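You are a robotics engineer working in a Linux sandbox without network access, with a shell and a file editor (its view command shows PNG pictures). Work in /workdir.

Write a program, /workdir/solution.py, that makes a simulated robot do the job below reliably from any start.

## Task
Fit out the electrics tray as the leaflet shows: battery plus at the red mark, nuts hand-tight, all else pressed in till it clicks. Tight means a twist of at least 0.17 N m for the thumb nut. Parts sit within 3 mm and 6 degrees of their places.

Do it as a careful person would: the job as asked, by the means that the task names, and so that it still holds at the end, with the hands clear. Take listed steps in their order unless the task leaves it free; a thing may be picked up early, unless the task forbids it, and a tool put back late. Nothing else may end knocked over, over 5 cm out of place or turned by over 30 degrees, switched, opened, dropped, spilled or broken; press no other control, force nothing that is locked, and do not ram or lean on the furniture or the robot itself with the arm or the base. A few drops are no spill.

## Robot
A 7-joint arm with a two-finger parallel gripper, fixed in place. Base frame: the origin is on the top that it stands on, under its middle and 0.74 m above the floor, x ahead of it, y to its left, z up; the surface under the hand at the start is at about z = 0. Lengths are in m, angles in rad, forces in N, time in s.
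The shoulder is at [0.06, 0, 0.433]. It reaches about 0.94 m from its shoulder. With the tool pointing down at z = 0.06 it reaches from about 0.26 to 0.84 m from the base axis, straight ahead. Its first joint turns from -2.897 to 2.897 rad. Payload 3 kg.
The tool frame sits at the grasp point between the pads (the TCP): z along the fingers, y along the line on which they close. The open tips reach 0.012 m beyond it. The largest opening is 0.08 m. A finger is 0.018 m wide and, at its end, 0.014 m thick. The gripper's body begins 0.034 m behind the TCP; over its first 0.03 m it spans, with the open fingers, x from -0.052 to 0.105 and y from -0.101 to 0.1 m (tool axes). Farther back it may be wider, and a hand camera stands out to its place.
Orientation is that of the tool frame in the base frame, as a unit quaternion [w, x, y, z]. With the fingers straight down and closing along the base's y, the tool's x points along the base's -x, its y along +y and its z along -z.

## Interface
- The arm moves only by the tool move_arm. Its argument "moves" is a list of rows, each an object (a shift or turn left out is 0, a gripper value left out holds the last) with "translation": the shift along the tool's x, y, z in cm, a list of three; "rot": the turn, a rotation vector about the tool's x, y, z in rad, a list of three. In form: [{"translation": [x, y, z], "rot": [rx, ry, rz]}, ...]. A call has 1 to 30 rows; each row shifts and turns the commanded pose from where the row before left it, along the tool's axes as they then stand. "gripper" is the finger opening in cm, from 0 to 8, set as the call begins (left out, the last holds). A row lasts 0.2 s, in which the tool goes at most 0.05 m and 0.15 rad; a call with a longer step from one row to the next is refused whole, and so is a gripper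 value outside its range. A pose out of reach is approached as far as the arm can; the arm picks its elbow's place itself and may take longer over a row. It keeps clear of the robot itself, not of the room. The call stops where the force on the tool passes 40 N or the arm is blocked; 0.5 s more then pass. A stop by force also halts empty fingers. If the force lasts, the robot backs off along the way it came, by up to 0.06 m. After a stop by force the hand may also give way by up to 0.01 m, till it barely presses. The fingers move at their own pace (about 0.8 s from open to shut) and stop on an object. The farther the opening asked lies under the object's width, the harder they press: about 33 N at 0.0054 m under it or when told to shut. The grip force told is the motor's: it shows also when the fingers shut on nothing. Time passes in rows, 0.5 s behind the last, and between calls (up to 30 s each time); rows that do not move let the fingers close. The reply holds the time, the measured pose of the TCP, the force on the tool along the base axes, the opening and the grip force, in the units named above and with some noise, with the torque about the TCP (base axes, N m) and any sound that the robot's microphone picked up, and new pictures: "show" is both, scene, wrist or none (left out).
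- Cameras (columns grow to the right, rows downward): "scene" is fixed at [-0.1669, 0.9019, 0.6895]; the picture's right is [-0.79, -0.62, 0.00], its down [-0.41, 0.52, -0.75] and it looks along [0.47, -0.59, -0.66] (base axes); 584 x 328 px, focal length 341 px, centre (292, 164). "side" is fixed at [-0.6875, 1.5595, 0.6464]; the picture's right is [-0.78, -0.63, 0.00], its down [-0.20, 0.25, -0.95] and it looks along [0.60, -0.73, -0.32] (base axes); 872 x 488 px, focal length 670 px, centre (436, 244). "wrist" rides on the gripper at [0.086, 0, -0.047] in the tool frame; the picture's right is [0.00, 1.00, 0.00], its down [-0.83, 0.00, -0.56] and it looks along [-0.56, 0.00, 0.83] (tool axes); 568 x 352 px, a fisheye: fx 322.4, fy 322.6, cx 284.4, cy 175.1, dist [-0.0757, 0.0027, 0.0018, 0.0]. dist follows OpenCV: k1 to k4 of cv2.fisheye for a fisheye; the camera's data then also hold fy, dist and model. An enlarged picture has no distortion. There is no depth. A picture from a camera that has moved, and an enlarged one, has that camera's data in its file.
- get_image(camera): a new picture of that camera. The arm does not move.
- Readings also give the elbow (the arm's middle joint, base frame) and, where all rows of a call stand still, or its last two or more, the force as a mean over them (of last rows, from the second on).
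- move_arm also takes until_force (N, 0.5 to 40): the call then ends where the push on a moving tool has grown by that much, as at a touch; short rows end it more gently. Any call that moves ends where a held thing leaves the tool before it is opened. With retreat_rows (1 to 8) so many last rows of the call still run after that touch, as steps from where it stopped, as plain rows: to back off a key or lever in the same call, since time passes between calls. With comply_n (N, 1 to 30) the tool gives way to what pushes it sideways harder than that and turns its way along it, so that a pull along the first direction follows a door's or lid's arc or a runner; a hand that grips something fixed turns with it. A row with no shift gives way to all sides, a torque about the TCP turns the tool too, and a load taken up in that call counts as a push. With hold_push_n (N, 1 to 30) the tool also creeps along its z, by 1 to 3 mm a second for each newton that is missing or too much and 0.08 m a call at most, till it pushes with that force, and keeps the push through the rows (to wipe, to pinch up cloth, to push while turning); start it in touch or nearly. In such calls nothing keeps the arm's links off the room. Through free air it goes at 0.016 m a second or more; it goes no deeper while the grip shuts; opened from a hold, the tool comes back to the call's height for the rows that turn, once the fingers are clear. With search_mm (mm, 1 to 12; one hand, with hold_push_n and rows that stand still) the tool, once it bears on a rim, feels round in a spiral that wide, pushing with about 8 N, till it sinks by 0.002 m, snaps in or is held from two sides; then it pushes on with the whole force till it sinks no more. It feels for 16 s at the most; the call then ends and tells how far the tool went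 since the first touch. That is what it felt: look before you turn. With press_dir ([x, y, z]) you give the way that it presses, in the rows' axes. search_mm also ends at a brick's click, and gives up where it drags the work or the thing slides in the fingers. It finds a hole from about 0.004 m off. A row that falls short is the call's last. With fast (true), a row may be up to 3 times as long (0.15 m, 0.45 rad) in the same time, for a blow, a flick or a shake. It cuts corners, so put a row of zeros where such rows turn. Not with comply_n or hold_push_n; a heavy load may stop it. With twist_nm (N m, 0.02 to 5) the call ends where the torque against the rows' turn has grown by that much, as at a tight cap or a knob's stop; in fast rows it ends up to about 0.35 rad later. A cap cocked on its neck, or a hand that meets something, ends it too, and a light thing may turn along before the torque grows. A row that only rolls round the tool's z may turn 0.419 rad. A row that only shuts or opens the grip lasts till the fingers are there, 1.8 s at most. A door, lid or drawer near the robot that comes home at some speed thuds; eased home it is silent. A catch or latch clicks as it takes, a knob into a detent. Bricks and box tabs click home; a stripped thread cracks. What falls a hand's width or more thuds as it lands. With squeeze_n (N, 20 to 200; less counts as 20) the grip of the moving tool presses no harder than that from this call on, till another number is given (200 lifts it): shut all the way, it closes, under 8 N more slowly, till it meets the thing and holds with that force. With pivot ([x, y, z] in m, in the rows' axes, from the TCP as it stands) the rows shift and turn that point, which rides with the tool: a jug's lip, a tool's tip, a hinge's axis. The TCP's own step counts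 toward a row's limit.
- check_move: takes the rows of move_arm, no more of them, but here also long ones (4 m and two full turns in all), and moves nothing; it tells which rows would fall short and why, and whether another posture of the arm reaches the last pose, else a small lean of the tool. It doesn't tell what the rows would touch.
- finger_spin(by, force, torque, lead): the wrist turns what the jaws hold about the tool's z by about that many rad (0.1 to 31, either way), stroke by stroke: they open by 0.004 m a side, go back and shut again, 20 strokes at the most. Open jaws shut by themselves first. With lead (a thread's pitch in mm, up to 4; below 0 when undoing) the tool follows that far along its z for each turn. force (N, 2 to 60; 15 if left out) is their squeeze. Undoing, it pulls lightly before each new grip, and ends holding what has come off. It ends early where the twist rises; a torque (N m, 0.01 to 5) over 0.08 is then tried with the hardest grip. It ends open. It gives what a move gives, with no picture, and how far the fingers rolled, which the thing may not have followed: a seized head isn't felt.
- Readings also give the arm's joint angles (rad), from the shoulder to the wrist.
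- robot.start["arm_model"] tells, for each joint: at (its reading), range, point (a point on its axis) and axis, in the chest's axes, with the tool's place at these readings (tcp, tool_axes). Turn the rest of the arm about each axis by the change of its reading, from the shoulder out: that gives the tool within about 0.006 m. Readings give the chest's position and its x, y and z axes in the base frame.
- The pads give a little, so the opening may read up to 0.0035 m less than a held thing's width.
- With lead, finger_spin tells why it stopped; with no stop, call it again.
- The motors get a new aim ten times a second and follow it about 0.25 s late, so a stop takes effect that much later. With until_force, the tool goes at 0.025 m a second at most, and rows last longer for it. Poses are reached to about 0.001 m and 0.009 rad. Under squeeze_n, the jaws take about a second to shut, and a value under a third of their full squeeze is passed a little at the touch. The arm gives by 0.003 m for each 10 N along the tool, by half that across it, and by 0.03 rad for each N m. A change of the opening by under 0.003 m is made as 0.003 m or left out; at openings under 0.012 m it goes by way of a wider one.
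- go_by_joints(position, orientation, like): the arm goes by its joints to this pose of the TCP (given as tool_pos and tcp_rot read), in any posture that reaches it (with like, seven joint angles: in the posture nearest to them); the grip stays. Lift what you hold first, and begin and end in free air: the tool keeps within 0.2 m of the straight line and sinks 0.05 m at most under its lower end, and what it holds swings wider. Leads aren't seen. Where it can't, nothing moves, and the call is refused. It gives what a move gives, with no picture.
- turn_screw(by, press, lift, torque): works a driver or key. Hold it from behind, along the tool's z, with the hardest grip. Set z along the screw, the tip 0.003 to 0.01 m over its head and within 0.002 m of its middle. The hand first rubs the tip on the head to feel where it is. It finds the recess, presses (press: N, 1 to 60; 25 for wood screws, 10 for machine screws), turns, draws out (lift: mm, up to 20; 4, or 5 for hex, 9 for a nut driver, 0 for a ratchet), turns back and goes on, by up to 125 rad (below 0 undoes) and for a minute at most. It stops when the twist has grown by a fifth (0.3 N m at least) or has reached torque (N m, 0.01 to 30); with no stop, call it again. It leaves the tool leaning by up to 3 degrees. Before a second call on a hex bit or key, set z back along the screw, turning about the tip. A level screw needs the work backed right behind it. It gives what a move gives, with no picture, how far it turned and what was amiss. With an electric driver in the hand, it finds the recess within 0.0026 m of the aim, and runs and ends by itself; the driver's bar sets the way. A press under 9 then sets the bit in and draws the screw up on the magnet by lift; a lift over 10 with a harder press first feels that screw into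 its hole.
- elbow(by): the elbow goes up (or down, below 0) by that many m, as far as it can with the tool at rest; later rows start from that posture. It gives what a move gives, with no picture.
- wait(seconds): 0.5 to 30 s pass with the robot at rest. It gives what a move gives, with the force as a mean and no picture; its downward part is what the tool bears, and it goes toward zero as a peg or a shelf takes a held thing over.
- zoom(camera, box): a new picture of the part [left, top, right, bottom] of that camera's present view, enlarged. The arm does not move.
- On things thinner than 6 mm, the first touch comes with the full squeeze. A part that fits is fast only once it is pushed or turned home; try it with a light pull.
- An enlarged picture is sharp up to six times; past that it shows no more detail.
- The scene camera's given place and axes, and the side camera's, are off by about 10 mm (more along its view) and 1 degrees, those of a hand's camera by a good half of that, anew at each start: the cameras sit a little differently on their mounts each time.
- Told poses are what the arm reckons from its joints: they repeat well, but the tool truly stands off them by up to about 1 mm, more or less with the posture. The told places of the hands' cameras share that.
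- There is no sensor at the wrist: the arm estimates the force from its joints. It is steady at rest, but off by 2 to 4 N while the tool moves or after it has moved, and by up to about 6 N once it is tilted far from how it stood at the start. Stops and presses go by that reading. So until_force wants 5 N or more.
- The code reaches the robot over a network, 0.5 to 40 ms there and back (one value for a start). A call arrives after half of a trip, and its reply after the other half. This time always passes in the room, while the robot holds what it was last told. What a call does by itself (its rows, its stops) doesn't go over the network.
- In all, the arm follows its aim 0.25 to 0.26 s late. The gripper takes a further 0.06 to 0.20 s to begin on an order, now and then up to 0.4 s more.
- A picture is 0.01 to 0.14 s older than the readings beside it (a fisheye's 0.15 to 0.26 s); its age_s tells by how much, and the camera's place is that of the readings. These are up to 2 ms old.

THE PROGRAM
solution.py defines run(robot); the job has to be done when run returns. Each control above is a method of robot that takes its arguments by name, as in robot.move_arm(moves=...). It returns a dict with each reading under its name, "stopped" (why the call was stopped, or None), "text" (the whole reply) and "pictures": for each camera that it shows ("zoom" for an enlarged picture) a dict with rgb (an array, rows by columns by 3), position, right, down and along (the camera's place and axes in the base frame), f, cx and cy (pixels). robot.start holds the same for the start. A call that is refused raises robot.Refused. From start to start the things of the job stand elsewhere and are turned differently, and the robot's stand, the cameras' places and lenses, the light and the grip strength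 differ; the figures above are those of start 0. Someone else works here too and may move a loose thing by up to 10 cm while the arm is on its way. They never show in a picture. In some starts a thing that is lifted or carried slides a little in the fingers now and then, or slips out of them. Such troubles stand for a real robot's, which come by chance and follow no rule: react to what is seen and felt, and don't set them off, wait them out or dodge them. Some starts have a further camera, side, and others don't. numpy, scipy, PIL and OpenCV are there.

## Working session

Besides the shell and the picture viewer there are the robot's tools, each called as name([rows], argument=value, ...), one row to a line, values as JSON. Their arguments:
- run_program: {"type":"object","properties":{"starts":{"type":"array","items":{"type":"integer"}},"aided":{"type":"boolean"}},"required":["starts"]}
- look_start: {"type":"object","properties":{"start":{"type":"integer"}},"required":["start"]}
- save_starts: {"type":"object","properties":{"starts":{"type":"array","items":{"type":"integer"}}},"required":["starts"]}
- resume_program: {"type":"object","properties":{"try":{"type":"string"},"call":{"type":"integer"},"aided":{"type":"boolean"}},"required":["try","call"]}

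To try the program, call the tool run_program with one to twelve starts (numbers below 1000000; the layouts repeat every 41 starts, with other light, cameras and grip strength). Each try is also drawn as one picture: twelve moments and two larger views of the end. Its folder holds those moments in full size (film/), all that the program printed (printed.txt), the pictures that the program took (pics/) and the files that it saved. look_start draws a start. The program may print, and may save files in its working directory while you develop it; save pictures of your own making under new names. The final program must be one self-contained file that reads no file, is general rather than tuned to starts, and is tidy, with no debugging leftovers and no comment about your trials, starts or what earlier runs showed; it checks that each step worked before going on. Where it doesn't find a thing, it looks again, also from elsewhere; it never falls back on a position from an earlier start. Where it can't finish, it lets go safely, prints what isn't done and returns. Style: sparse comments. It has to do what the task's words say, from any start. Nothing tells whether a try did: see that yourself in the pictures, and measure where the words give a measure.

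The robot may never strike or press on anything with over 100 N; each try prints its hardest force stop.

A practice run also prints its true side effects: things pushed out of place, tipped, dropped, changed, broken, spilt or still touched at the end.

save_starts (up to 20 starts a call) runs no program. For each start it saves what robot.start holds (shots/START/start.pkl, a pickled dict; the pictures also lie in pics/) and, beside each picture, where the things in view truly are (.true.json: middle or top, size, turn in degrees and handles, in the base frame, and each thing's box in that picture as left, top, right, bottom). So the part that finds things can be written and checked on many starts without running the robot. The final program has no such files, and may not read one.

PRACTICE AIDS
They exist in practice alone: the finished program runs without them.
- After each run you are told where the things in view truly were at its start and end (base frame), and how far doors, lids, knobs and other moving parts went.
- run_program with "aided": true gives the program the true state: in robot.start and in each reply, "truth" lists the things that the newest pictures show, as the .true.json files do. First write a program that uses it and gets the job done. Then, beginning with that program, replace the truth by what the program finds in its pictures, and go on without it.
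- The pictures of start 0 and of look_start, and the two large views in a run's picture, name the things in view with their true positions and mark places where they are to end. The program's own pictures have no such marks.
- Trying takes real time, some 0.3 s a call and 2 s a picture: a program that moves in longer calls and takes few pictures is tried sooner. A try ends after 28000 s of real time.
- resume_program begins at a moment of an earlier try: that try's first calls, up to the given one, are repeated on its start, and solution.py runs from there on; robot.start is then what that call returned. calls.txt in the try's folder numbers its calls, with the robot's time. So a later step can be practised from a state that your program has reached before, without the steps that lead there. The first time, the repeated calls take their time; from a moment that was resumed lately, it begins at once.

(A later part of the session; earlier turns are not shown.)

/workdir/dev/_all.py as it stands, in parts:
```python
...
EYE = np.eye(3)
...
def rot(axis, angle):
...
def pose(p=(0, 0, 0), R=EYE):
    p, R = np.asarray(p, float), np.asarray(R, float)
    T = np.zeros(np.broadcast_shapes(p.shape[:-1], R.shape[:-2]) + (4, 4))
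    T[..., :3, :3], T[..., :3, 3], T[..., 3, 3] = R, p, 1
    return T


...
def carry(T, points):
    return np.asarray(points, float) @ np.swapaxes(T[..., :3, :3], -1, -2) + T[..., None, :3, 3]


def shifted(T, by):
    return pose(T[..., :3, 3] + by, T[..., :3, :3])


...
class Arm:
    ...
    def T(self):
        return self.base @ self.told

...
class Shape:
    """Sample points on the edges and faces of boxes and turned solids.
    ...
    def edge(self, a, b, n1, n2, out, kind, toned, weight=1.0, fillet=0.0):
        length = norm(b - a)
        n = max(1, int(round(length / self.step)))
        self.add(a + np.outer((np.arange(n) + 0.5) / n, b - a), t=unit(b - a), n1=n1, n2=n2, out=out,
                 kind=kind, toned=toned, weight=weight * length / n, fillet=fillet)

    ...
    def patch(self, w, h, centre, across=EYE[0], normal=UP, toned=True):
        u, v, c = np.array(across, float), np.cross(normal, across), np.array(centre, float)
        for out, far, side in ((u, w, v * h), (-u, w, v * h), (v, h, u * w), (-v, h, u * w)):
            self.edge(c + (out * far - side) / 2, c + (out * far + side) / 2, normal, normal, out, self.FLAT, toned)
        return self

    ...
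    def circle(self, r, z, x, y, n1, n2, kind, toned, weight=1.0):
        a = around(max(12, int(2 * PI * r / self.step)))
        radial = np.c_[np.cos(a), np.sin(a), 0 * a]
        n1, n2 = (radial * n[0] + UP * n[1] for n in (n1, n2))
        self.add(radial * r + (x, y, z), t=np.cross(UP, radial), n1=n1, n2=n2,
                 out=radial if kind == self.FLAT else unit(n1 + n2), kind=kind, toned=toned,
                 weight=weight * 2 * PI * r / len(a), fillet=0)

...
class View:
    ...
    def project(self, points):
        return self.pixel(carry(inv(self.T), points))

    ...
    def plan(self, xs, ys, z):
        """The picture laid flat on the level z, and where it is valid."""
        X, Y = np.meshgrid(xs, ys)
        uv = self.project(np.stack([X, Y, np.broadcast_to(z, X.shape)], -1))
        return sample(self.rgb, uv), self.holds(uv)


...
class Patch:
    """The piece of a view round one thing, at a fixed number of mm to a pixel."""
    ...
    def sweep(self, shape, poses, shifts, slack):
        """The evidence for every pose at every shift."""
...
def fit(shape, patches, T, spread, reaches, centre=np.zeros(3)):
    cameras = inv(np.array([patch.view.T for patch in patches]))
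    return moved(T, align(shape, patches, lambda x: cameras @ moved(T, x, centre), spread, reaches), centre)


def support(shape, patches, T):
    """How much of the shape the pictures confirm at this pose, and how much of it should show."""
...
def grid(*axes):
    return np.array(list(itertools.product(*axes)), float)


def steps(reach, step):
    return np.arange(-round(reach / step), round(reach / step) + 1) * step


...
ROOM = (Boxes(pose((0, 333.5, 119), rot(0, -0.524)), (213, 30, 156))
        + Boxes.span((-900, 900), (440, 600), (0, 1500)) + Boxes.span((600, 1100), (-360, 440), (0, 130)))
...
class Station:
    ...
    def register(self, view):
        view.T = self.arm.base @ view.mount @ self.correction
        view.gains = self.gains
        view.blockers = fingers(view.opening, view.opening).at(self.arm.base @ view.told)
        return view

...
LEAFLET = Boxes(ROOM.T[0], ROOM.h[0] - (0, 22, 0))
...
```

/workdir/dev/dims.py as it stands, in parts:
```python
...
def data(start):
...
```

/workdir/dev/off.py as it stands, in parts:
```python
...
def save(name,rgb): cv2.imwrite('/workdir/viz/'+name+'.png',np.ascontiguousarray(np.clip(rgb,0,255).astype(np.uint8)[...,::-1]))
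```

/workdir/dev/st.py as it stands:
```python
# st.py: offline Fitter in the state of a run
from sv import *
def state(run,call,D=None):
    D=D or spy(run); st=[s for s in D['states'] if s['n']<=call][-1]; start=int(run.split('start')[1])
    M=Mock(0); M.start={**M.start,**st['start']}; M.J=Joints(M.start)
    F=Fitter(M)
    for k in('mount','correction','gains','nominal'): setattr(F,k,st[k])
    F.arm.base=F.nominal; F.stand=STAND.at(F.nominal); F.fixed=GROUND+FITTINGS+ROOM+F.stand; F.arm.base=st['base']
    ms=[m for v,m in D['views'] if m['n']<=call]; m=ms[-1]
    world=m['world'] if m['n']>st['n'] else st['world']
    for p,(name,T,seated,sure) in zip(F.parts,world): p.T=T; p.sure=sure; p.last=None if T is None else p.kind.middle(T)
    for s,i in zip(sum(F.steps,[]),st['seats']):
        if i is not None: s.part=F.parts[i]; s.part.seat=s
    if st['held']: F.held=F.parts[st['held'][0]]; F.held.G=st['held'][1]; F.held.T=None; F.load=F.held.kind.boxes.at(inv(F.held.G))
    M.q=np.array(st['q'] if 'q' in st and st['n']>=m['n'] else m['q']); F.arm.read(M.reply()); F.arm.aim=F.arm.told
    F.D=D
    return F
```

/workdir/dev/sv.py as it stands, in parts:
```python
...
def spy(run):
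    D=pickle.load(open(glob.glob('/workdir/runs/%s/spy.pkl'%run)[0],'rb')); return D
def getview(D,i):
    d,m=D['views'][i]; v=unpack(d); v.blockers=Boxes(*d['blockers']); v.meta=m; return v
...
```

View /workdir/viz/a.png

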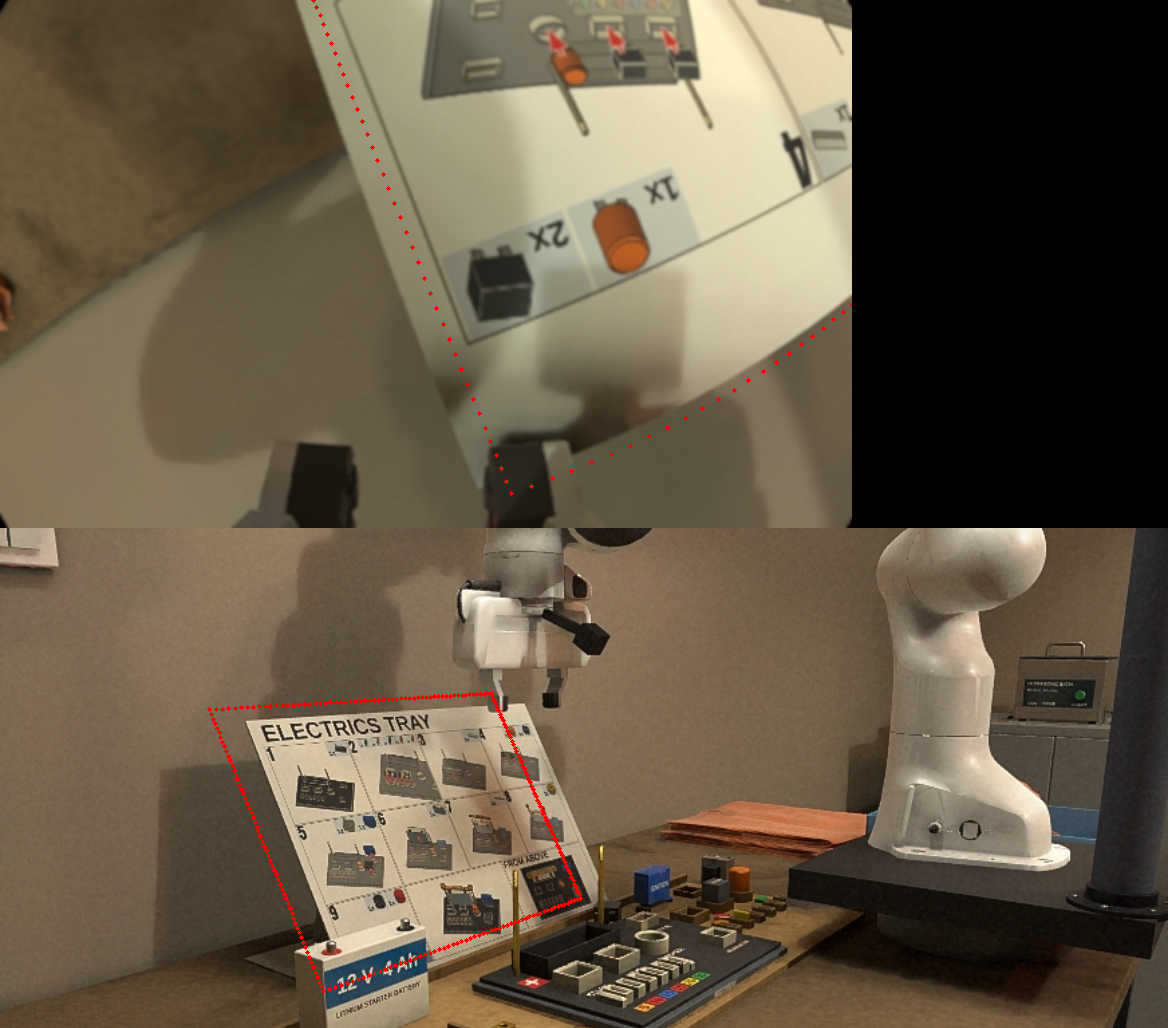

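```bash
cd /workdir/dev; cat > t44.py <<'E'
from st import *
ims=[]
for s in (1,6,13,17,19,23,26,27,28):
    run='038_start%d'%s; D=spy(run); F=state(run,70,D)
    C=carry(ROOM.T[0],[(-213,-30,-156),(213,-30,-156),(213,-30,156),(-213,-30,156),(-213,-30,-156)])
    P=np.concatenate([a+np.linspace(0,1,40)[:,None]*(b-a) for a,b in zip(C,C[1:])])
    v=getview(D,0); F.arm.base=F.nominal; F.register(v)
    im=np.ascontiguousarray(v.rgb); k=420/max(im.shape); im=cv2.resize(im,None,fx=k,fy=k,interpolation=cv2.INTER_AREA)
    for u in v.project(P)*k: cv2.circle(im,tuple(u.astype(int).tolist()),1,(255,0,0),-1)
    ims.append(np.pad(im,((0,420-im.shape[0]),(0,420-im.shape[1]),(0,0))))
save('a',np.vstack([np.hstack(ims[i:i+3]) for i in (0,3,6)]))
E
python3 t44.py
```

```text
(no output)
```

View /workdir/viz/a.png

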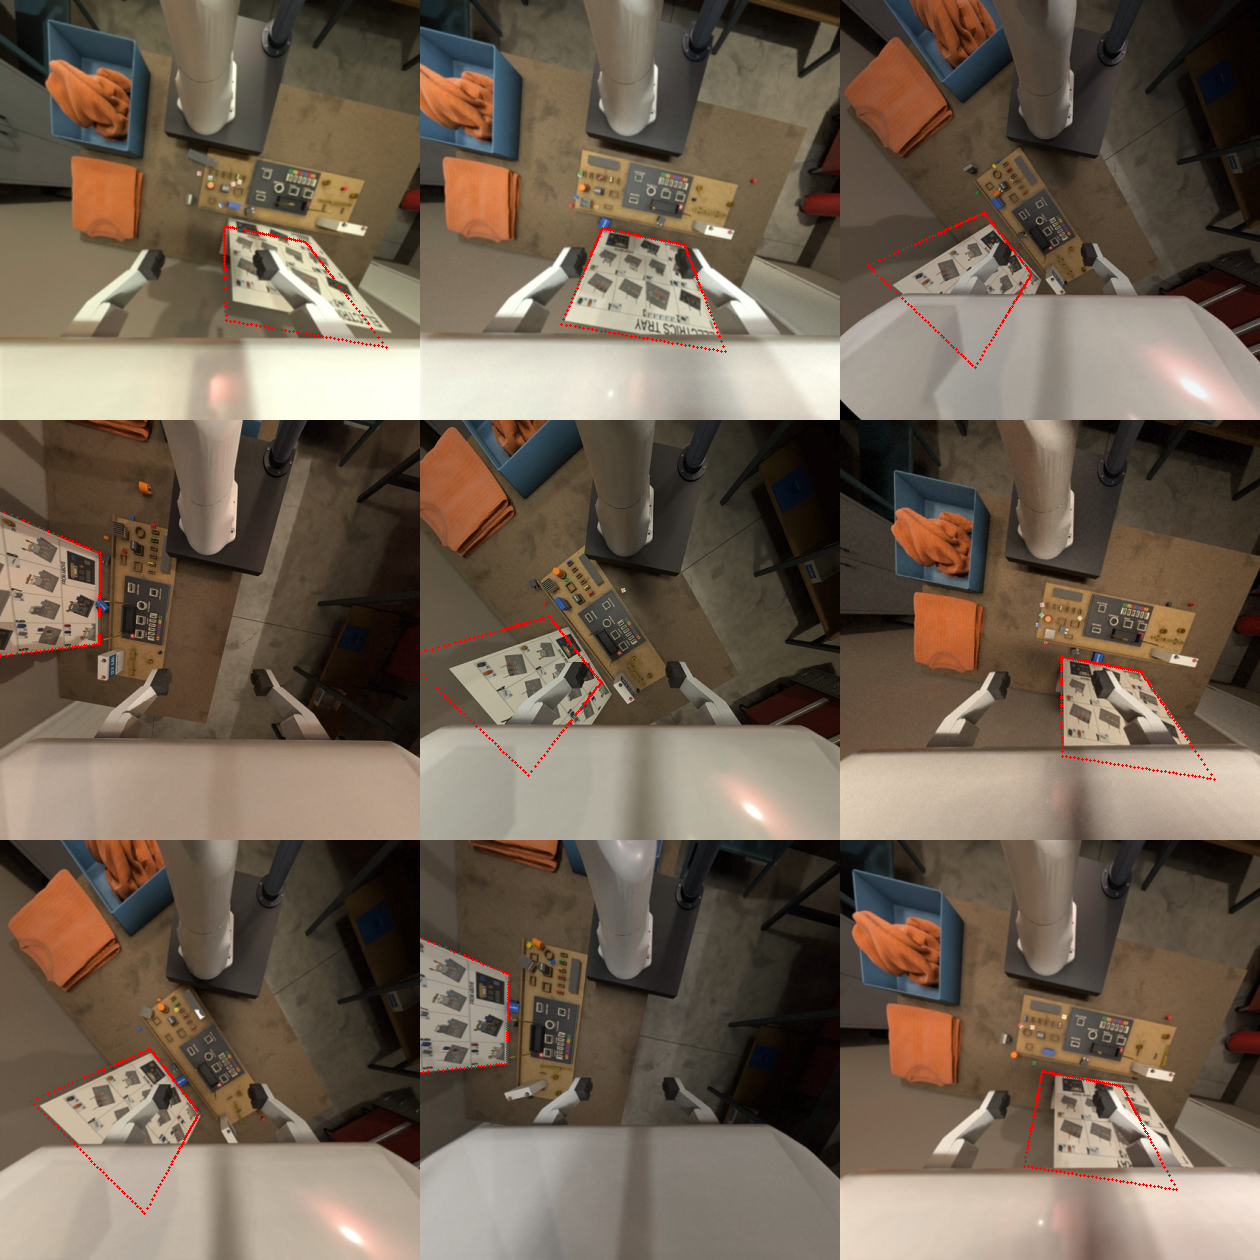

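```bash
cd /workdir; sed -n 1,376p src/30_seeing.py; cat dev/dims.py | head -40
```

```text
# ---------------------------------------------------------------- seeing

class Shape:
    """Sample points on the edges and faces of boxes and turned solids.

    Toned samples have the thing's own colour, the others its accent. A face counts as an edge of area / girth.
    Marks, such as lettering, tell poses apart but are too fine to fit a pose to."""
    CREASE, SMOOTH, FLAT, MARK, FACE = range(5)

    def __init__(self, step, girth=0):
        self.step, self.girth = step, girth
        self.solids = Boxes()
        self.p, self.t, self.n1, self.n2, self.out = (np.zeros((0, 3)) for _ in range(5))
        self.kind, self.toned, self.weight, self.fillet = (np.zeros(0) for _ in range(4))

    def add(self, p, **columns):
        self.p = np.r_[self.p, p]
        for name, value in columns.items():
            old = getattr(self, name)
            setattr(self, name, np.r_[old, np.broadcast_to(value, (len(p),) + old.shape[1:])])

    def edge(self, a, b, n1, n2, out, kind, toned, weight=1.0, fillet=0.0):
        length = norm(b - a)
        n = max(1, int(round(length / self.step)))
        self.add(a + np.outer((np.arange(n) + 0.5) / n, b - a), t=unit(b - a), n1=n1, n2=n2, out=out,
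                 kind=kind, toned=toned, weight=weight * length / n, fillet=fillet)

    def face(self, points, normals, area, toned):
        if self.girth:
            self.add(points, t=UP, n1=normals, n2=normals, out=normals, kind=self.FACE, toned=toned,
                     weight=area / self.girth / len(points), fillet=0)

    def spaced(self, length):
        n = max(1, int(length / self.step / 1.3))
        return ((np.arange(n) + 0.5) / n - 0.5) * length

    def box(self, w, d, z, x=0, y=0, toned=True, weight=1.0, fillet=0.0, faces=True):
        box = Boxes.block(w, d, z, x, y)
        c, h = box.T[0, :3, 3], box.h[0] - fillet
        for k, s1, s2 in itertools.product(range(3), (-1, 1), (-1, 1)):
            n1, n2 = s1 * EYE[(k + 1) % 3], s2 * EYE[(k + 2) % 3]
            if h[k] > 0.8:
                middle, half = c + (n1 + n2) * h, EYE[k] * h
                self.edge(middle - half, middle + half, n1, n2, unit(n1 + n2), self.CREASE, toned, weight, fillet)
        for k, side in itertools.product(range(3), (-1, 1)):
            a, b = 2 * box.h[0, [(k + 1) % 3, (k + 2) % 3]]
            if faces and min(a, b) > 3:
                points = np.roll(grid([side * box.h[0, k]], self.spaced(a), self.spaced(b)), k, 1)
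                self.face(c + points, side * EYE[k], a * b * weight, toned)
        self.solids += Boxes(box.T, box.h - 1.1 * fillet)
        return self

    def patch(self, w, h, centre, across=EYE[0], normal=UP, toned=True):
        u, v, c = np.array(across, float), np.cross(normal, across), np.array(centre, float)
        for out, far, side in ((u, w, v * h), (-u, w, v * h), (v, h, u * w), (-v, h, u * w)):
            self.edge(c + (out * far - side) / 2, c + (out * far + side) / 2, normal, normal, out, self.FLAT, toned)
        return self

    def strokes(self, a, b, along, normal, count, weight):
        self.add(np.linspace(a, b, count), t=along, n1=normal, n2=normal, out=np.cross(along, normal),
                 kind=self.MARK, toned=False, weight=2 * weight / count, fillet=0)
        return self

    def circle(self, r, z, x, y, n1, n2, kind, toned, weight=1.0):
        a = around(max(12, int(2 * PI * r / self.step)))
        radial = np.c_[np.cos(a), np.sin(a), 0 * a]
        n1, n2 = (radial * n[0] + UP * n[1] for n in (n1, n2))
        self.add(radial * r + (x, y, z), t=np.cross(UP, radial), n1=n1, n2=n2,
                 out=radial if kind == self.FLAT else unit(n1 + n2), kind=kind, toned=toned,
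                 weight=weight * 2 * PI * r / len(a), fillet=0)

    def ring(self, d, z, x=0, y=0, facing=1, toned=False, weight=1.0):
        self.circle(d / 2, z, x, y, (0, facing), (0, facing), self.FLAT, toned, weight)
        return self

    def turned(self, profile, x=0, y=0, toned=True):
        """A solid of revolution; the profile lists (diameter, z) from the foot up."""
        rz = np.array(profile, float) / (2, 1)
        normals = [(0, -1)] + [unit(np.array([v[1], -v[0]])) for v in np.diff(rz, axis=0)] + [(0, 1)]
        for i, (r, z) in enumerate(rz):
            self.circle(r, z, x, y, normals[i], normals[i + 1], self.CREASE, toned)
        for (r, z0), (r1, z1) in zip(rz, rz[1:]):
            if r == r1:
                self.solids += Boxes.drum(1.84 * r, (z0, z1), x, y)
                for a in around(32):
                    n, n1, n2 = rot(2, a + np.array([0, -PI / 32, PI / 32]))[:, :, 0]
                    self.edge(n * r + (x, y, z0), n * r + (x, y, z1), n1, n2, n, self.SMOOTH, toned)
                radial = rot(2, around(10))[:, :, 0]
                for z in self.spaced(z1 - z0) + (z0 + z1) / 2:
                    self.face(radial * r + (x, y, z), radial, 2 * PI * r * (z1 - z0) / len(self.spaced(z1 - z0)), toned)
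        for (r, z), facing in ((rz[0], -UP), (rz[-1], UP)):
            self.face(rot(2, around(6))[:, :, 0] * 0.7 * r + (x, y, z), facing, PI * r * r, toned)
        return self

    def seen_from(self, eye):
        """Which samples show from the eye (or from each of several), and which lie on the outline."""
        sight = eye[..., None, :] - self.p
        a, b = (sight * self.n1).sum(-1) > 0, (sight * self.n2).sum(-1) > 0
        shown = np.where(self.kind == self.SMOOTH, a != b, a | b)
        index = np.nonzero(shown)
        eyes = np.broadcast_to(eye[..., None, :], sight.shape)[index]
        shown[index] = ~self.solids.hide(self.p[index[-1]], eyes)
        return shown, (a != b) | (self.kind == self.FLAT)


def sample(image, uv):
    uv = uv.astype(np.float32)
    flat = uv.reshape(len(uv), -1, 2)
    return cv2.remap(image, flat, None, cv2.INTER_LINEAR, borderMode=cv2.BORDER_REPLICATE).reshape(
        uv.shape[:-1] + image.shape[2:])


class View:
    """Enlarged wrist pictures from one place, joined into one pinhole picture."""

    def __init__(self, pictures, told, opening):
        first = pictures[0]
        self.told, self.opening = told, opening
        axes = Rotation.from_matrix(np.transpose([first['right'], first['down'], first['along']])).as_matrix()
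        self.mount = pose(np.array(first['position']) * 1000, axes)
        self.f = min(p['f'] for p in pictures)
        frames = np.array([(np.array([[0, 0], p['rgb'].shape[1::-1]]) - (p['cx'], p['cy'])) / p['f']
                           for p in pictures]) * self.f
        corner = frames[:, 0].min(0)
        size = tuple(int(v) for v in np.round(frames[:, 1].max(0) - corner))
        self.c = -corner - 0.5
        total, weight = np.zeros(size[::-1] + (3,), np.float32), np.zeros(size[::-1], np.float32)
        for p, frame in zip(pictures, frames):
            k = self.f / p['f']
            M = np.c_[np.eye(2) * k, frame[0] - corner + 0.5 * k - 0.5]
            ramps = [np.minimum(np.arange(n) + 1, n - np.arange(n)) for n in p['rgb'].shape[:2]]
            w = cv2.warpAffine(np.outer(*ramps).astype(np.float32), M, size)
            total += cv2.warpAffine(p['rgb'], M, size, borderMode=cv2.BORDER_REPLICATE) * w[..., None]
            weight += w
        self.valid = (weight > 0).astype(np.uint8)
        self.rgb = (total / np.maximum(weight, 1e-6)[..., None] + 0.5).astype(np.uint8)
        self.T, self.middle = self.mount, None
        self.blockers = Boxes()
        self.gains = np.ones(3, np.float32)

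    @property
    def eye(self):
        return self.T[:3, 3]

    def pixel(self, points):
        """Pixels of points that are given in the camera's frame."""
        return points[..., :2] / np.maximum(points[..., 2:], 1) * self.f + self.c

    def project(self, points):
        return self.pixel(carry(inv(self.T), points))

    def holds(self, uv):
        size = np.array(self.valid.shape[::-1])
        i = np.clip(uv, 0, size - 1).astype(int)
        return ((uv > 2) & (uv < size - 3)).all(-1) & (self.valid[i[..., 1], i[..., 0]] > 0)

    def on_level(self, uv, z):
        rays = np.c_[(np.reshape(uv, (-1, 2)) - self.c) / self.f, np.ones(np.size(uv) // 2)] @ self.T[:3, :3].T
        return self.eye + rays * ((z - self.eye[2]) / rays[:, 2])[:, None]

    def plan(self, xs, ys, z):
        """The picture laid flat on the level z, and where it is valid."""
        X, Y = np.meshgrid(xs, ys)
        uv = self.project(np.stack([X, Y, np.broadcast_to(z, X.shape)], -1))
        return sample(self.rgb, uv), self.holds(uv)


HUES = {'red': [(1, 0.55, -0.24)],
        'orange': [(1.6, -0.15, -0.55), (-1, -0.55, 0.3)],
        'yellow': [(-1.5, -1, -0.3), (1, 0, 0.15), (-3, 0, 0.55)],
        'brass': [(-0.6, -1.3, -0.5), (-2, 0, 0.75), (2, 0, 0)],
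        'green': [(-0.8, -0.5, -0.25), (-1, 0, -0.08)],
        'blue': [(-0.6, 0.7, -0.22)]}


def tone(rgb, colour):
    """Above zero where a white-balanced picture has the colour."""
    if colour == 'bright':
        return np.log(rgb.max(-1) + 14)
    level = np.log(rgb + (16 if colour in HUES else 4))
    u, v = level[..., 0] - level[..., 1], level[..., 2] - level[..., 1]
    if colour in HUES:
        return np.clip(np.min([a * u + b * v + c for a, b, c in HUES[colour]], 0), -0.35, 0.6)
    grey = np.maximum(1.6 * (0.14 - np.hypot(u, v)), -0.45)
    return grey if colour == 'grey' else np.maximum(grey, 0.6 * np.minimum(3.5 - level[..., 0], 0.5))


def belief(tones):
    return np.clip(0.5 + tones * 5, 0, 1)


class Patch:
    """The piece of a view round one thing, at a fixed number of mm to a pixel."""
    BINS, FINE = 8, 2048

    def __init__(self, view, centre, radius, colour, grain=0.3, blockers=Boxes(), accent='grey'):
        self.view = view
        self.blockers = view.blockers + blockers
        middle = carry(inv(view.T), [centre])[0]
        scale = middle[2] / view.f / grain
        scale = scale if scale < 0.9 else 1.0
        half = radius * view.f * norm(middle) / middle[2] ** 2
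        size = view.rgb.shape[1::-1]
        lo = np.clip(view.pixel(middle) - half, 0, np.subtract(size, 40)).astype(int)
        hi = np.maximum(np.clip(view.pixel(middle) + half, 0, size).astype(int), lo + 40)
        rgb = view.rgb[lo[1]:hi[1], lo[0]:hi[0]] * view.gains
        rgb = cv2.GaussianBlur(cv2.resize(rgb, None, fx=scale, fy=scale, interpolation=cv2.INTER_AREA), (0, 0), 0.7)
        self.f, self.c = view.f * scale, (view.c + 0.5 - lo) * scale - 0.5
        self.grain = middle[2] / self.f
        tones = tone(rgb, colour)
        self.image = np.dstack([(v * self.FINE).astype(np.int16) for v in (np.log(rgb + 14), tones)])
        self.beliefs = np.dstack([(belief(v) * 255).astype(np.uint8) for v in (tone(rgb, accent), tones)])
        self.maps = {}

    def pixel(self, points):
        return points[..., :2] / np.maximum(points[..., 2:], 1) * self.f + self.c

    def outline(self, shape, M, index, rim):
        """Camera-frame points, outward picture normals and weights of samples; M takes the shape to the camera."""
        R = np.swapaxes(M[..., :3, :3], -1, -2)
        p, t, out = shape.p[index] @ R + M[..., None, :3, 3], shape.t[index] @ R, shape.out[index] @ R
        across = np.cross(t, unit(p))
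        n = unit(across) * np.where((across * out).sum(-1) < 0, -1, 1)[..., None]
        lit = 0.35 + 0.65 * np.maximum(out @ self.view.T[2, :3], 0)
        weight = np.where(shape.kind[index] == shape.FACE, abs((out * unit(p)).sum(-1)) * lit,
                          norm(across) * np.where(rim & (shape.toned[index] > 0), 1, 0.5))
        p = p + np.where(rim[..., None], n, out) * shape.fillet[index][:, None]
        return p, unit(n[..., :2]), weight * shape.weight[index]

    def showing(self, shape, M, faces):
        shown, rim = shape.seen_from(inv(M)[:3, 3])
        index = np.nonzero(shown & ((shape.kind == shape.FACE) == faces))[0]
        p, n, weight = self.outline(shape, M, index, rim[index])
        uv = self.pixel(p)
        keep = ((uv > 1) & (uv < np.array(self.image.shape[1::-1]) - 2)).all(-1) & self.view.holds(self.view.pixel(p))
        if len(self.blockers.h) and len(p):
            keep &= ~self.blockers.hide(carry(self.view.T, p), self.view.eye, 0.4)
        return index[keep], p[keep], n[keep], weight[keep], rim[index][keep]

    def marks(self, shape, M, reach):
        """For each edge sample that shows, the nearest good edge along its normal."""
        index, p, n, weight, rim = self.showing(shape, M, False)
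        if len(index) < 2:
            return None
        span = max(1, int(round(reach / self.grain)))
        s = np.arange(-span - 2, span + 3)
        line = self.pixel(p)[:, None] + n[:, None] * s[:, None]
        along = n[:, None, ::-1] * (1, -1)
        profile = np.mean([sample(self.image, line + along * k) for k in (-1.5, 0, 1.5)], 0) / self.FINE
        slope = (profile[:, 2:] - profile[:, :-2]) / 2
        plain, toned = norm(slope[..., :3]), -slope[..., 3]
        signed = (rim & (shape.toned[index] > 0))[:, None]
        strength = np.where(signed, np.maximum(0.4 * plain + toned, 0), plain)
        left, mid, right = strength[:, :-2], strength[:, 1:-1], strength[:, 2:]
        quality = mid ** 2 / (mid ** 2 + 0.03 ** 2) * ((mid >= left) & (mid >= right))
        best = (quality * np.sqrt(mid / mid.max(1, keepdims=True).clip(1e-6))
                * np.exp(-0.7 * (s[2:-2] / span) ** 2)).argmax(1)
        a, b, c, quality = (v[np.arange(len(p)), best] for v in (left, mid, right, quality))
        offset = s[2:-2][best] + np.clip(0.5 * (c - a) / np.maximum(2 * b - a - c, 1e-6), -0.5, 0.5)
        return dict(p=carry(inv(M), p), n=n, at=(self.pixel(p) * n).sum(1) + offset, mm=p[:, 2] / self.f,
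                    offset=offset, quality=quality, weight=weight, firm=shape.kind[index] != shape.MARK)

    def edges(self, r):
        """Maps of edges by direction, spread over r pixels: plain ones, and ones where the tone falls."""
        gx, gy = (cv2.Sobel(self.image, cv2.CV_32F, *d, scale=0.125 / self.FINE) for d in ((1, 0), (0, 1)))
        disc = cv2.getStructuringElement(cv2.MORPH_ELLIPSE, (2 * r + 1, 2 * r + 1))

        def layer(e, energy, faint):
            m = (e / (energy + 1e-6)) ** 4 * e / (e + faint ** 2)
            m = cv2.GaussianBlur(cv2.dilate(cv2.GaussianBlur(m, (0, 0), 0.8), disc), (0, 0), 0.6 * r)
            return (m * 250 + 0.5).astype(np.uint8)

        ways = rot(2, around(2 * self.BINS))[:, :2, 0].astype(np.float32)
        xx, xy, yy = ((a[..., :3] * b[..., :3]).sum(2) for a, b in ((gx, gx), (gx, gy), (gy, gy)))
        plain = [layer(c * c * xx + 2 * c * s * xy + s * s * yy, xx + yy, 0.04) for c, s in ways[:self.BINS]]
        gx, gy = gx[..., 3].copy(), gy[..., 3].copy()
        return plain, [layer(np.maximum(-c * gx - s * gy, 0) ** 2, gx ** 2 + gy ** 2, 0.06) for c, s in ways]

    def evidence(self, slack):
        """Maps, in hundredths, for plain edges, for the outline and for colours; slack is the leeway in mm."""
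        if slack not in self.maps:
            r = max(1, int(round(slack / self.grain * 0.6)))
            plain, toned = self.edges(r)
            dull, busy = (np.mean(maps, 0, np.float32) for maps in (plain, toned))
            layers = itertools.chain(
                (0.4 * (m - 0.5 * dull) - 15 for m in plain * 2),
                (0.2 * (m - 0.5 * dull) + 0.32 * (t - 0.5 * busy) - 20 for m, t in zip(plain * 2, toned)),
                (m * (80 / 255) - 35 for m in cv2.GaussianBlur(self.beliefs, (0, 0), 0.6 * r).transpose(2, 0, 1)))
            uv = np.indices(dull.shape, np.float32)[::-1].transpose(1, 2, 0)
            valid = self.view.holds((uv - self.c) * self.view.f / self.f + self.view.c)
            valid[[0, -1]] = valid[:, [0, -1]] = False
            self.maps = {slack: np.array([np.rint(m * valid).astype(np.int8) for m in layers])}
        return self.maps[slack]

    def sweep(self, shape, poses, shifts, slack):
        """The evidence for every pose at every shift."""
        if len(poses) > 120:
            return np.concatenate([self.sweep(shape, half, shifts, slack) for half in np.array_split(poses, 2)])
        maps = self.evidence(slack)
        _, rows, columns = maps.shape
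        M = inv(self.view.T) @ poses
        shown, rim = shape.seen_from(inv(M)[:, :3, 3])
        p, n, weight = self.outline(shape, M, slice(None), rim)
        toned = shape.toned > 0
        layer = np.round(np.arctan2(n[..., 1], n[..., 0]) * self.BINS / PI).astype(int) % (2 * self.BINS)
        layer = np.where(shape.kind == shape.FACE, 4 * self.BINS + toned, layer + 2 * self.BINS * (rim & toned))
        owner = np.nonzero(shown)[0]
        x, y, z = np.ascontiguousarray(p[shown].T, np.float32)
        layer, weight = (layer[shown] * rows * columns).astype(np.int32), weight[shown] / 100
        scores = np.zeros((len(poses), len(shifts)), np.float32)
        for j, (dx, dy, dz) in enumerate((shifts @ self.view.T[:3, :3]).astype(np.float32)):
            k = np.float32(self.f) / (z + dz)
            u = np.clip((x + dx) * k + np.float32(self.c[0] + 0.5), 0, columns - 1).astype(np.int32)
            v = np.clip((y + dy) * k + np.float32(self.c[1] + 0.5), 0, rows - 1).astype(np.int32)
            scores[:, j] = np.bincount(owner, maps.take(layer + v * columns + u) * weight, len(poses))
        return scores


def align(shape, patches, place, spread, reaches, x=None):
    """Adjusts the numbers x, each expected within its spread, till the shape's edges meet the pictures'.

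    place(x) gives the shape's pose in each patch's camera frame."""
    spread = np.array(spread, float)
    x = np.zeros(len(spread)) if x is None else np.array(x, float)
    for reach in reaches:
        found = [(i, patch, patch.marks(shape, M, reach)) for i, (patch, M) in enumerate(zip(patches, place(x)))]
        found = [item for item in found if item[2]]
        if not found:
            break

        def misses(x):
            M = place(x)
            return np.concatenate([((patch.pixel(carry(M[i], m['p'])) * m['n']).sum(1) - m['at']) * m['mm']
                                   for i, patch, m in found])

        trust = np.concatenate([m['quality'] * m['weight'] * m['firm'] for _, _, m in found]) / 8
        r = misses(x)
        J = np.transpose([(misses(x + d) - r) * 1e3 for d in np.diag(spread * 1e-3)])
        step = np.zeros(len(x))
        for sigma in np.maximum(reach * np.array([1, 0.5, 0.35, 0.25]), 0.12):
            w = trust / sigma ** 2 / (1 + ((r + J @ step) / sigma) ** 2) ** 1.5
            step = np.linalg.solve(J.T * w @ J + np.eye(len(x)), -(J.T * w @ r) - x / spread)
        x = x + step * spread
    return x


def fit(shape, patches, T, spread, reaches, centre=np.zeros(3)):
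    cameras = inv(np.array([patch.view.T for patch in patches]))
    return moved(T, align(shape, patches, lambda x: cameras @ moved(T, x, centre), spread, reaches), centre)


def support(shape, patches, T):
    """How much of the shape the pictures confirm at this pose, and how much of it should show."""
    good = due = 0.0
    for patch in patches:
        M = inv(patch.view.T) @ T
        m = patch.marks(shape, M, 0.9)
        if m:
            good += (m['weight'] * m['quality'] / (1 + (m['offset'] * m['mm'] / 0.6) ** 4)).sum()
            due += m['weight'].sum()
        index, p, _, weight, _ = patch.showing(shape, M, True)
        if len(index):
            beliefs = sample(patch.beliefs, patch.pixel(p)[:, None])[:, 0] / 255
            good += weight @ np.where(shape.toned[index], beliefs[:, 1], beliefs[:, 0])
            due += weight.sum()
    return good, due


def grid(*axes):
    return np.array(list(itertools.product(*axes)), float)


def steps(reach, step):
    return np.arange(-round(reach / step), round(reach / step) + 1) * step


from mock import *
np.set_printoptions(precision=2,suppress=True,linewidth=170)
def draw(img,view,shape,T,colour=(0,255,0),off=(0,0),k=1):
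    M=inv(view.T)@T; shown,rim=shape.seen_from(inv(M)[:3,3]); idx=np.nonzero(shown)[0]
    idx=idx[shape.kind[idx]!=4]; pa=Patch.__new__(Patch); pa.view=view; p,n,_=pa.outline(shape,M,idx,rim[idx])
    for u in (view.pixel(p)-off+0.5)*k-0.5:
        if abs(u).max()<1e4: cv2.circle(img,(int(round(u[0]*16)),int(round(u[1]*16))),12,colour,-1,cv2.LINE_AA,4)
def crop(view,centre,radius,size,shapes=()):
    m=carry(inv(view.T),[centre])[0]; h=radius*view.f/m[2]; lo=view.pixel(m)-h; k=size/2/h
    img=cv2.warpAffine(view.rgb,np.c_[np.eye(2)*k,(0.5-lo)*k-0.5],(size,size),flags=cv2.INTER_CUBIC)
    for shape,T in shapes: draw(img,view,shape,T,off=lo,k=k)
    return img
def fit_dims(build,x,items,spread=1.5,reaches=(2,1.5,1,0.7),refit=None):
    """items: list of [patches,T]"""
    x=np.array(x,float); n=len(x)
    for reach in reaches:
        shape=build(x); D=[]
        for j in range(n):
            y=x.copy(); y[j]+=1e-4; s2=build(y)
            if len(s2.p)!=len(shape.p): y[j]-=2e-4; s2=build(y); D.append((s2.p-shape.p)/-1e-4)
            else: D.append((s2.p-shape.p)/1e-4)
        D=np.array(D); A=np.eye(n)/spread**2; b=np.zeros(n)
        for it in items:
            if refit is not None: it[1]=refit(shape,it[0],it[1],reach)
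            patches,T=it[:2]; Js=[];rs=[];ws=[]
            for pa in patches:
                M=inv(pa.view.T)@T; m=pa.marks(shape,M,reach)
                if not m: continue
                f=lambda p,M=M:((pa.pixel(carry(M,p))*m['n']).sum(1)-m['at'])*m['mm']
                r=f(m['p']); J=[(f(m['p']+D[j][m['index']]*1e-3)-r)*1e3 for j in range(n)]
                if refit is not None: J+=[(f(m['p'],inv(pa.view.T)@moved(T,np.r_[d,0,0,0,0][:6]*1e-3 if k<2 else np.r_[0,0,0,0,0,1e-4],np.zeros(3)))-r)*1e3 for k,d in enumerate(np.eye(3)[:,:2])]
                Js.append(np.transpose(J)); rs.append(r); ws.append(m['quality']*m['weight']/(1+(r/(0.35*reach))**2)**1.5)
            if not Js: continue
            J,r,w=np.vstack(Js),np.concatenate(rs),np.concatenate(ws); H=J.T*w@J; g=J.T*w@r
            if refit is not None:
                K=H[:n,n:]@np.linalg.inv(H[n:,n:]+1e-3*np.eye(3)); g=g[:n]-K@g[n:]; H=H[:n,:n]-K@H[n:,:n]
            A+=H; b+=g
        x-=np.linalg.solve(A,b)*1.3
    return x
def runs():
```

```bash
cd /workdir/dev; export OMP_NUM_THREADS=1 OPENBLAS_NUM_THREADS=1; sed -n 40,80p dims.py; cat > t45.py <<'E'
from dims import *
ims=[]
for s in range(41):
    views,truth=data(s)
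    xs,ys=np.arange(-400,400,2.6),np.arange(130,330,2.6)[::-1]
    acc=[];
    for v in views:
        rgb,val=v.plan(xs,ys,0); acc.append(np.where(val[...,None],rgb,np.nan))
    im=np.nan_to_num(np.nanmin(acc,0)).astype(np.uint8)
    for x in (-213,213): cv2.circle(im,(int((x+400)/2.6),int((330-230)/2.6)),2,(255,0,0),-1)
    cv2.putText(im,str(s),(2,14),0,0.5,(255,255,0),1); ims.append(im)
ims+=[ims[0]*0]*3
save('a',np.vstack([np.hstack(ims[i:i+4]) for i in range(0,44,4)]))
E
python3 t45.py 2>&1 | tail -3
```

```text
def runs():
    R={}
    for p in sorted(glob.glob('/workdir/runs/*/data.pkl')):
        if int(p.split('/')[-2][:3])>=28: R[int(p.split('start')[1].split('/')[0])]=p[:-9]
    return R
def recal(D,start,shape,true_yaw=True):
    views=[v for v,t in zip(D['views'],D['tags']) if t!='find']
    base=D['base']; corr=D['corr']; zero=np.zeros(3)
    mounts=base@np.array([v.mount for v in views])
    for v in views: v.T=base@v.mount@corr; v.blockers=fingers(v.opening,v.opening).at(base@v.told)
    board=lambda x:pose((x[6],x[7],0),rot(2,x[8]))
    place=lambda x:inv(mounts@moved(np.eye(4),x,zero))@board(x)
    x=np.r_[corr[:3,3],spin_of(corr[:3,:3]),0,0,0]
    patches=[Patch(v,v.on_level(np.array(v.rgb.shape[1::-1])/2,20)[0],600,'bright',0.3) for v in views]
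    x=align(shape,patches,place,[6,6,12,.015,.015,.015,30,30,.1],(9,9,7,7,5,4,3,2,1.5,1,0.7),x)
    D['corr']=moved(np.eye(4),x,zero); D['base']=inv(board(x))@base
    for v in views: v.T=D['base']@v.mount@D['corr']; v.blockers=fingers(v.opening,v.opening).at(D['base']@v.told)
    B=inv(D['base']); Bt=board_of(start)
    print(start,(B-Bt)[:2,3],np.degrees(spin_of(B[:3,:3]@Bt[:3,:3].T)[2]).round(2),x[:3],x[3:6]*1000)
    return views,patches
import os
SHORT={'scooter battery':'battery','hold-down bar':'bar','five amp fuse':'fuse5','ten amp fuse':'fuse10','fifteen amp fuse':'fuse15','twenty amp fuse':'fuse20','thirty amp fuse':'fuse30','thumb nut':'nut','terminal cap':'cap','square relay':'relay','ignition unit':'ignition','finned regulator':'regulator','round flasher':'flasher','fuse cover':'cover'}
def truth_of(D,start):
    out={}; B=inv(board_of(start))
    for L in D['truth']:
        for l in L:
            for t in l:
                if t['name'] not in SHORT: continue
                c=carry(B,[np.array(t['centre'])*1000])[0]
                if not any(k[0]==t['name'] and norm(c-o['c'])<4 for k,o in out.items()):
                    out[t['name'],tuple(t['centre'])]=dict(name=SHORT[t['name']],c=c,yaw=np.radians(t['yaw'])+np.arctan2(B[1,0],B[0,0]),tilt=t['tilt'],ft=np.array(t['foot_top_z'])*1000)
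    return list(out.values())
def data(start):
    D=load(runs()[start]); f='/workdir/dev/cal_%d.pkl'%start
    if not os.path.exists(f):
        recal(D,start,BENCH); pickle.dump((D['base'],D['corr']),open(f,'wb'))
    D['base'],D['corr']=pickle.load(open(f,'rb'))
    views=[v for v,t in zip(D['views'],D['tags']) if t!='find']
    for v in views: v.T=D['base']@v.mount@D['corr']; v.blockers=fingers(v.opening,v.opening).at(D['base']@v.told)
    g=white_balance(views[:4])
    for v in views:
/workdir/dev/t45.py:9: RuntimeWarning: All-NaN axis encountered
  im=np.nan_to_num(np.nanmin(acc,0)).astype(np.uint8)
```

View /workdir/viz/a.png

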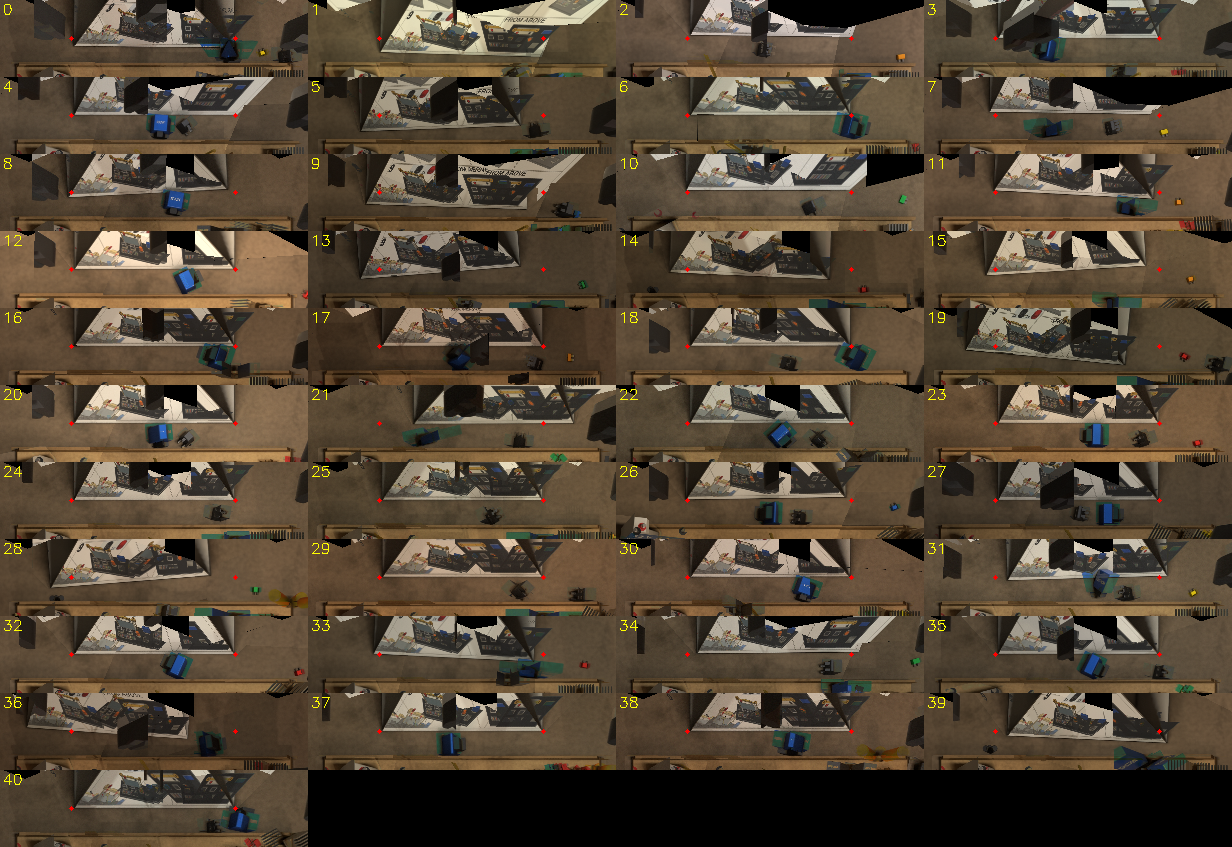

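```bash
cd /workdir/dev; export OMP_NUM_THREADS=1 OPENBLAS_NUM_THREADS=1
cat > t46.py <<'E'
from dims import *
def leaflet_shape():
    shape, lean = Shape(8), rot(0, -0.524)
    foot, side, normal = 210 * EYE[0], 130 * lean[:, 2], -lean[:, 1]
    for a, b, out in ((-foot, foot, -lean[:, 2]), (foot, foot + side, EYE[0]), (-foot, side - foot, -EYE[0])):
        shape.edge(a, b, normal, normal, out, shape.FLAT, True)
    return shape
def find_leaflet(views):
    shape = leaflet_shape()
    patches = [Patch(view, view.middle, 600, 'bright', 1.0) for view in views]
    poses, shifts = pose((0, 215, 0), rot(2, steps(0.16, 0.02))), grid(steps(160, 4), steps(52, 4), [0])
    scores = sum(patch.sweep(shape, poses, shifts, 4) for patch in patches)
    i, j = np.unravel_index(scores.argmax(), scores.shape)
    T = fit(shape, patches, shifted(poses[i], shifts[j]), [4, 4, 1, 1e-5, 1e-5, 0.02], (5, 3, 2))
    good, due = support(shape, patches, T)
    return T, good, due,scores.max()
ims=[]
for s in range(41):
    views,truth=data(s); t0=time.time()
    T,good,due,sc=find_leaflet(views[-6:])
    print(s,T[:3,3].round(1),np.degrees(np.arctan2(T[1,0],T[0,0])).round(1),round(good),round(due),round(sc),'%.1fs'%(time.time()-t0),len(views),end=' | ' if s%2==0 else '\n')
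    xs,ys=np.arange(-400,400,2.6),np.arange(130,330,2.6)[::-1]
    acc=[];
    for v in views:
        rgb,val=v.plan(xs,ys,0); acc.append(np.where(val[...,None],rgb,255))
    im=np.min(acc,0).astype(np.uint8)
    for x,y,_ in carry(T,[(-210,0,0),(210,0,0)]): cv2.circle(im,(int((x+400)/2.6),int((330-y)/2.6)),2,(255,0,0),-1)
    cv2.putText(im,str(s),(2,14),0,0.5,(255,255,0),1); ims.append(im)
ims+=[ims[0]*0]*3
save('a',np.vstack([np.hstack(ims[i:i+4]) for i in range(0,44,4)]))
E
python3 t46.py 2>&1 | tail -23
```

```text
0 [ -0.1 205.8   3.2] -0.5 1152 1506 900 1.0s 10 | 1 [ -6.  185.2   4.8] -1.6 1175 1347 957 0.9s 9
2 [  0.9 234.1   2.7] -0.6 916 1069 766 0.9s 9 | 3 [  0.2 228.8   3.7] 0.0 1076 1349 972 1.0s 10
4 [  0.6 229.7   2.2] 0.0 864 1149 803 0.9s 9 | 5 [-55.6 193.6   3.7] 2.1 1300 1552 1103 1.0s 10
6 [  0.2 229.1   3.3] 0.0 1395 1679 1139 1.0s 10 | 7 [-21.2 234.6   1.8] -0.8 957 1062 790 0.9s 9
8 [-16.1 225.1   3.4] 2.9 1157 1318 875 1.0s 10 | 9 [-41.5 190.9   2.4] -1.9 1094 1365 904 0.9s 9
10 [-10.8 232.8   4.1] 0.0 1039 1081 841 0.8s 9 | 11 [-12.  221.8   3.2] -2.9 1206 1433 961 0.9s 10
12 [  0.7 229.2   3.1] 0.0 1204 1368 976 1.0s 10 | 13 [-57.4 218.9   3.8] 4.6 1112 1266 959 1.0s 10
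14 [-53.8 210.8   3.3] -2.4 1263 1417 965 1.0s 10 | 15 [-32.1 224.3   3.3] 3.5 1189 1325 979 1.0s 10
16 [  0.3 229.    3.7] 0.0 1457 1746 1172 1.0s 10 | 17 [ -0.1 228.9   3.8] 0.0 1285 1548 1116 1.0s 10
18 [  0.2 228.9   3.9] 0.0 1423 1587 1142 1.0s 10 | 19 [-84.8 199.    3.3] -5.4 1156 1328 893 1.0s 10
20 [  0.2 229.1   3.2] 0.0 1209 1368 962 1.0s 10 | 21 [ 81.3 227.3   3.3] 0.1 1406 1595 1085 1.0s 10
22 [  0.2 229.2   3.3] 0.0 1016 1208 862 0.9s 10 | 23 [  0.3 229.2   3.3] 0.0 1338 1578 1161 1.0s 10
24 [  0.3 229.2   3.3] 0.0 1362 1575 1179 1.0s 10 | 25 [  0.3 229.1   3.4] 0.0 1470 1694 1220 1.1s 10
26 [-11.2 232.9   3.5] 0.9 1256 1403 1051 1.0s 10 | 27 [  0.3 229.3   3.1] 0.0 1164 1300 981 1.0s 10
28 [-61.5 216.5   3.6] 4.4 1171 1302 908 0.9s 10 | 29 [  0.5 229.    3.5] 0.0 1490 1711 1229 1.0s 10
30 [  0.3 229.1   3.6] 0.0 1178 1331 948 1.0s 10 | 31 [ 23.8 225.8   3.5] 1.6 1274 1669 1138 1.0s 10
32 [  0.3 229.1   3.6] 0.0 1261 1436 1048 1.0s 10 | 33 [-22.5 219.2   3.2] -2.7 1280 1586 1003 1.0s 10
34 [ 17.1 231.3   4.4] 0.6 1127 1232 828 0.9s 9 | 35 [  0.3 229.2   2.8] 0.0 1126 1328 971 0.9s 10
36 [-123.   222.6    3.6] -4.0 1032 1169 790 1.0s 10 | 37 [  0.2 229.2   3.3] 0.0 1368 1646 1222 1.0s 10
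38 [  0.4 229.2   3.5] 0.0 1482 1721 1202 1.0s 10 | 39 [ 23.3 207.2   3.5] -2.5 1334 1552 1121 1.0s 10
40 [  0.3 229.    3.3] 0.0 1477 1710 1196 1.0s 10 | 
```

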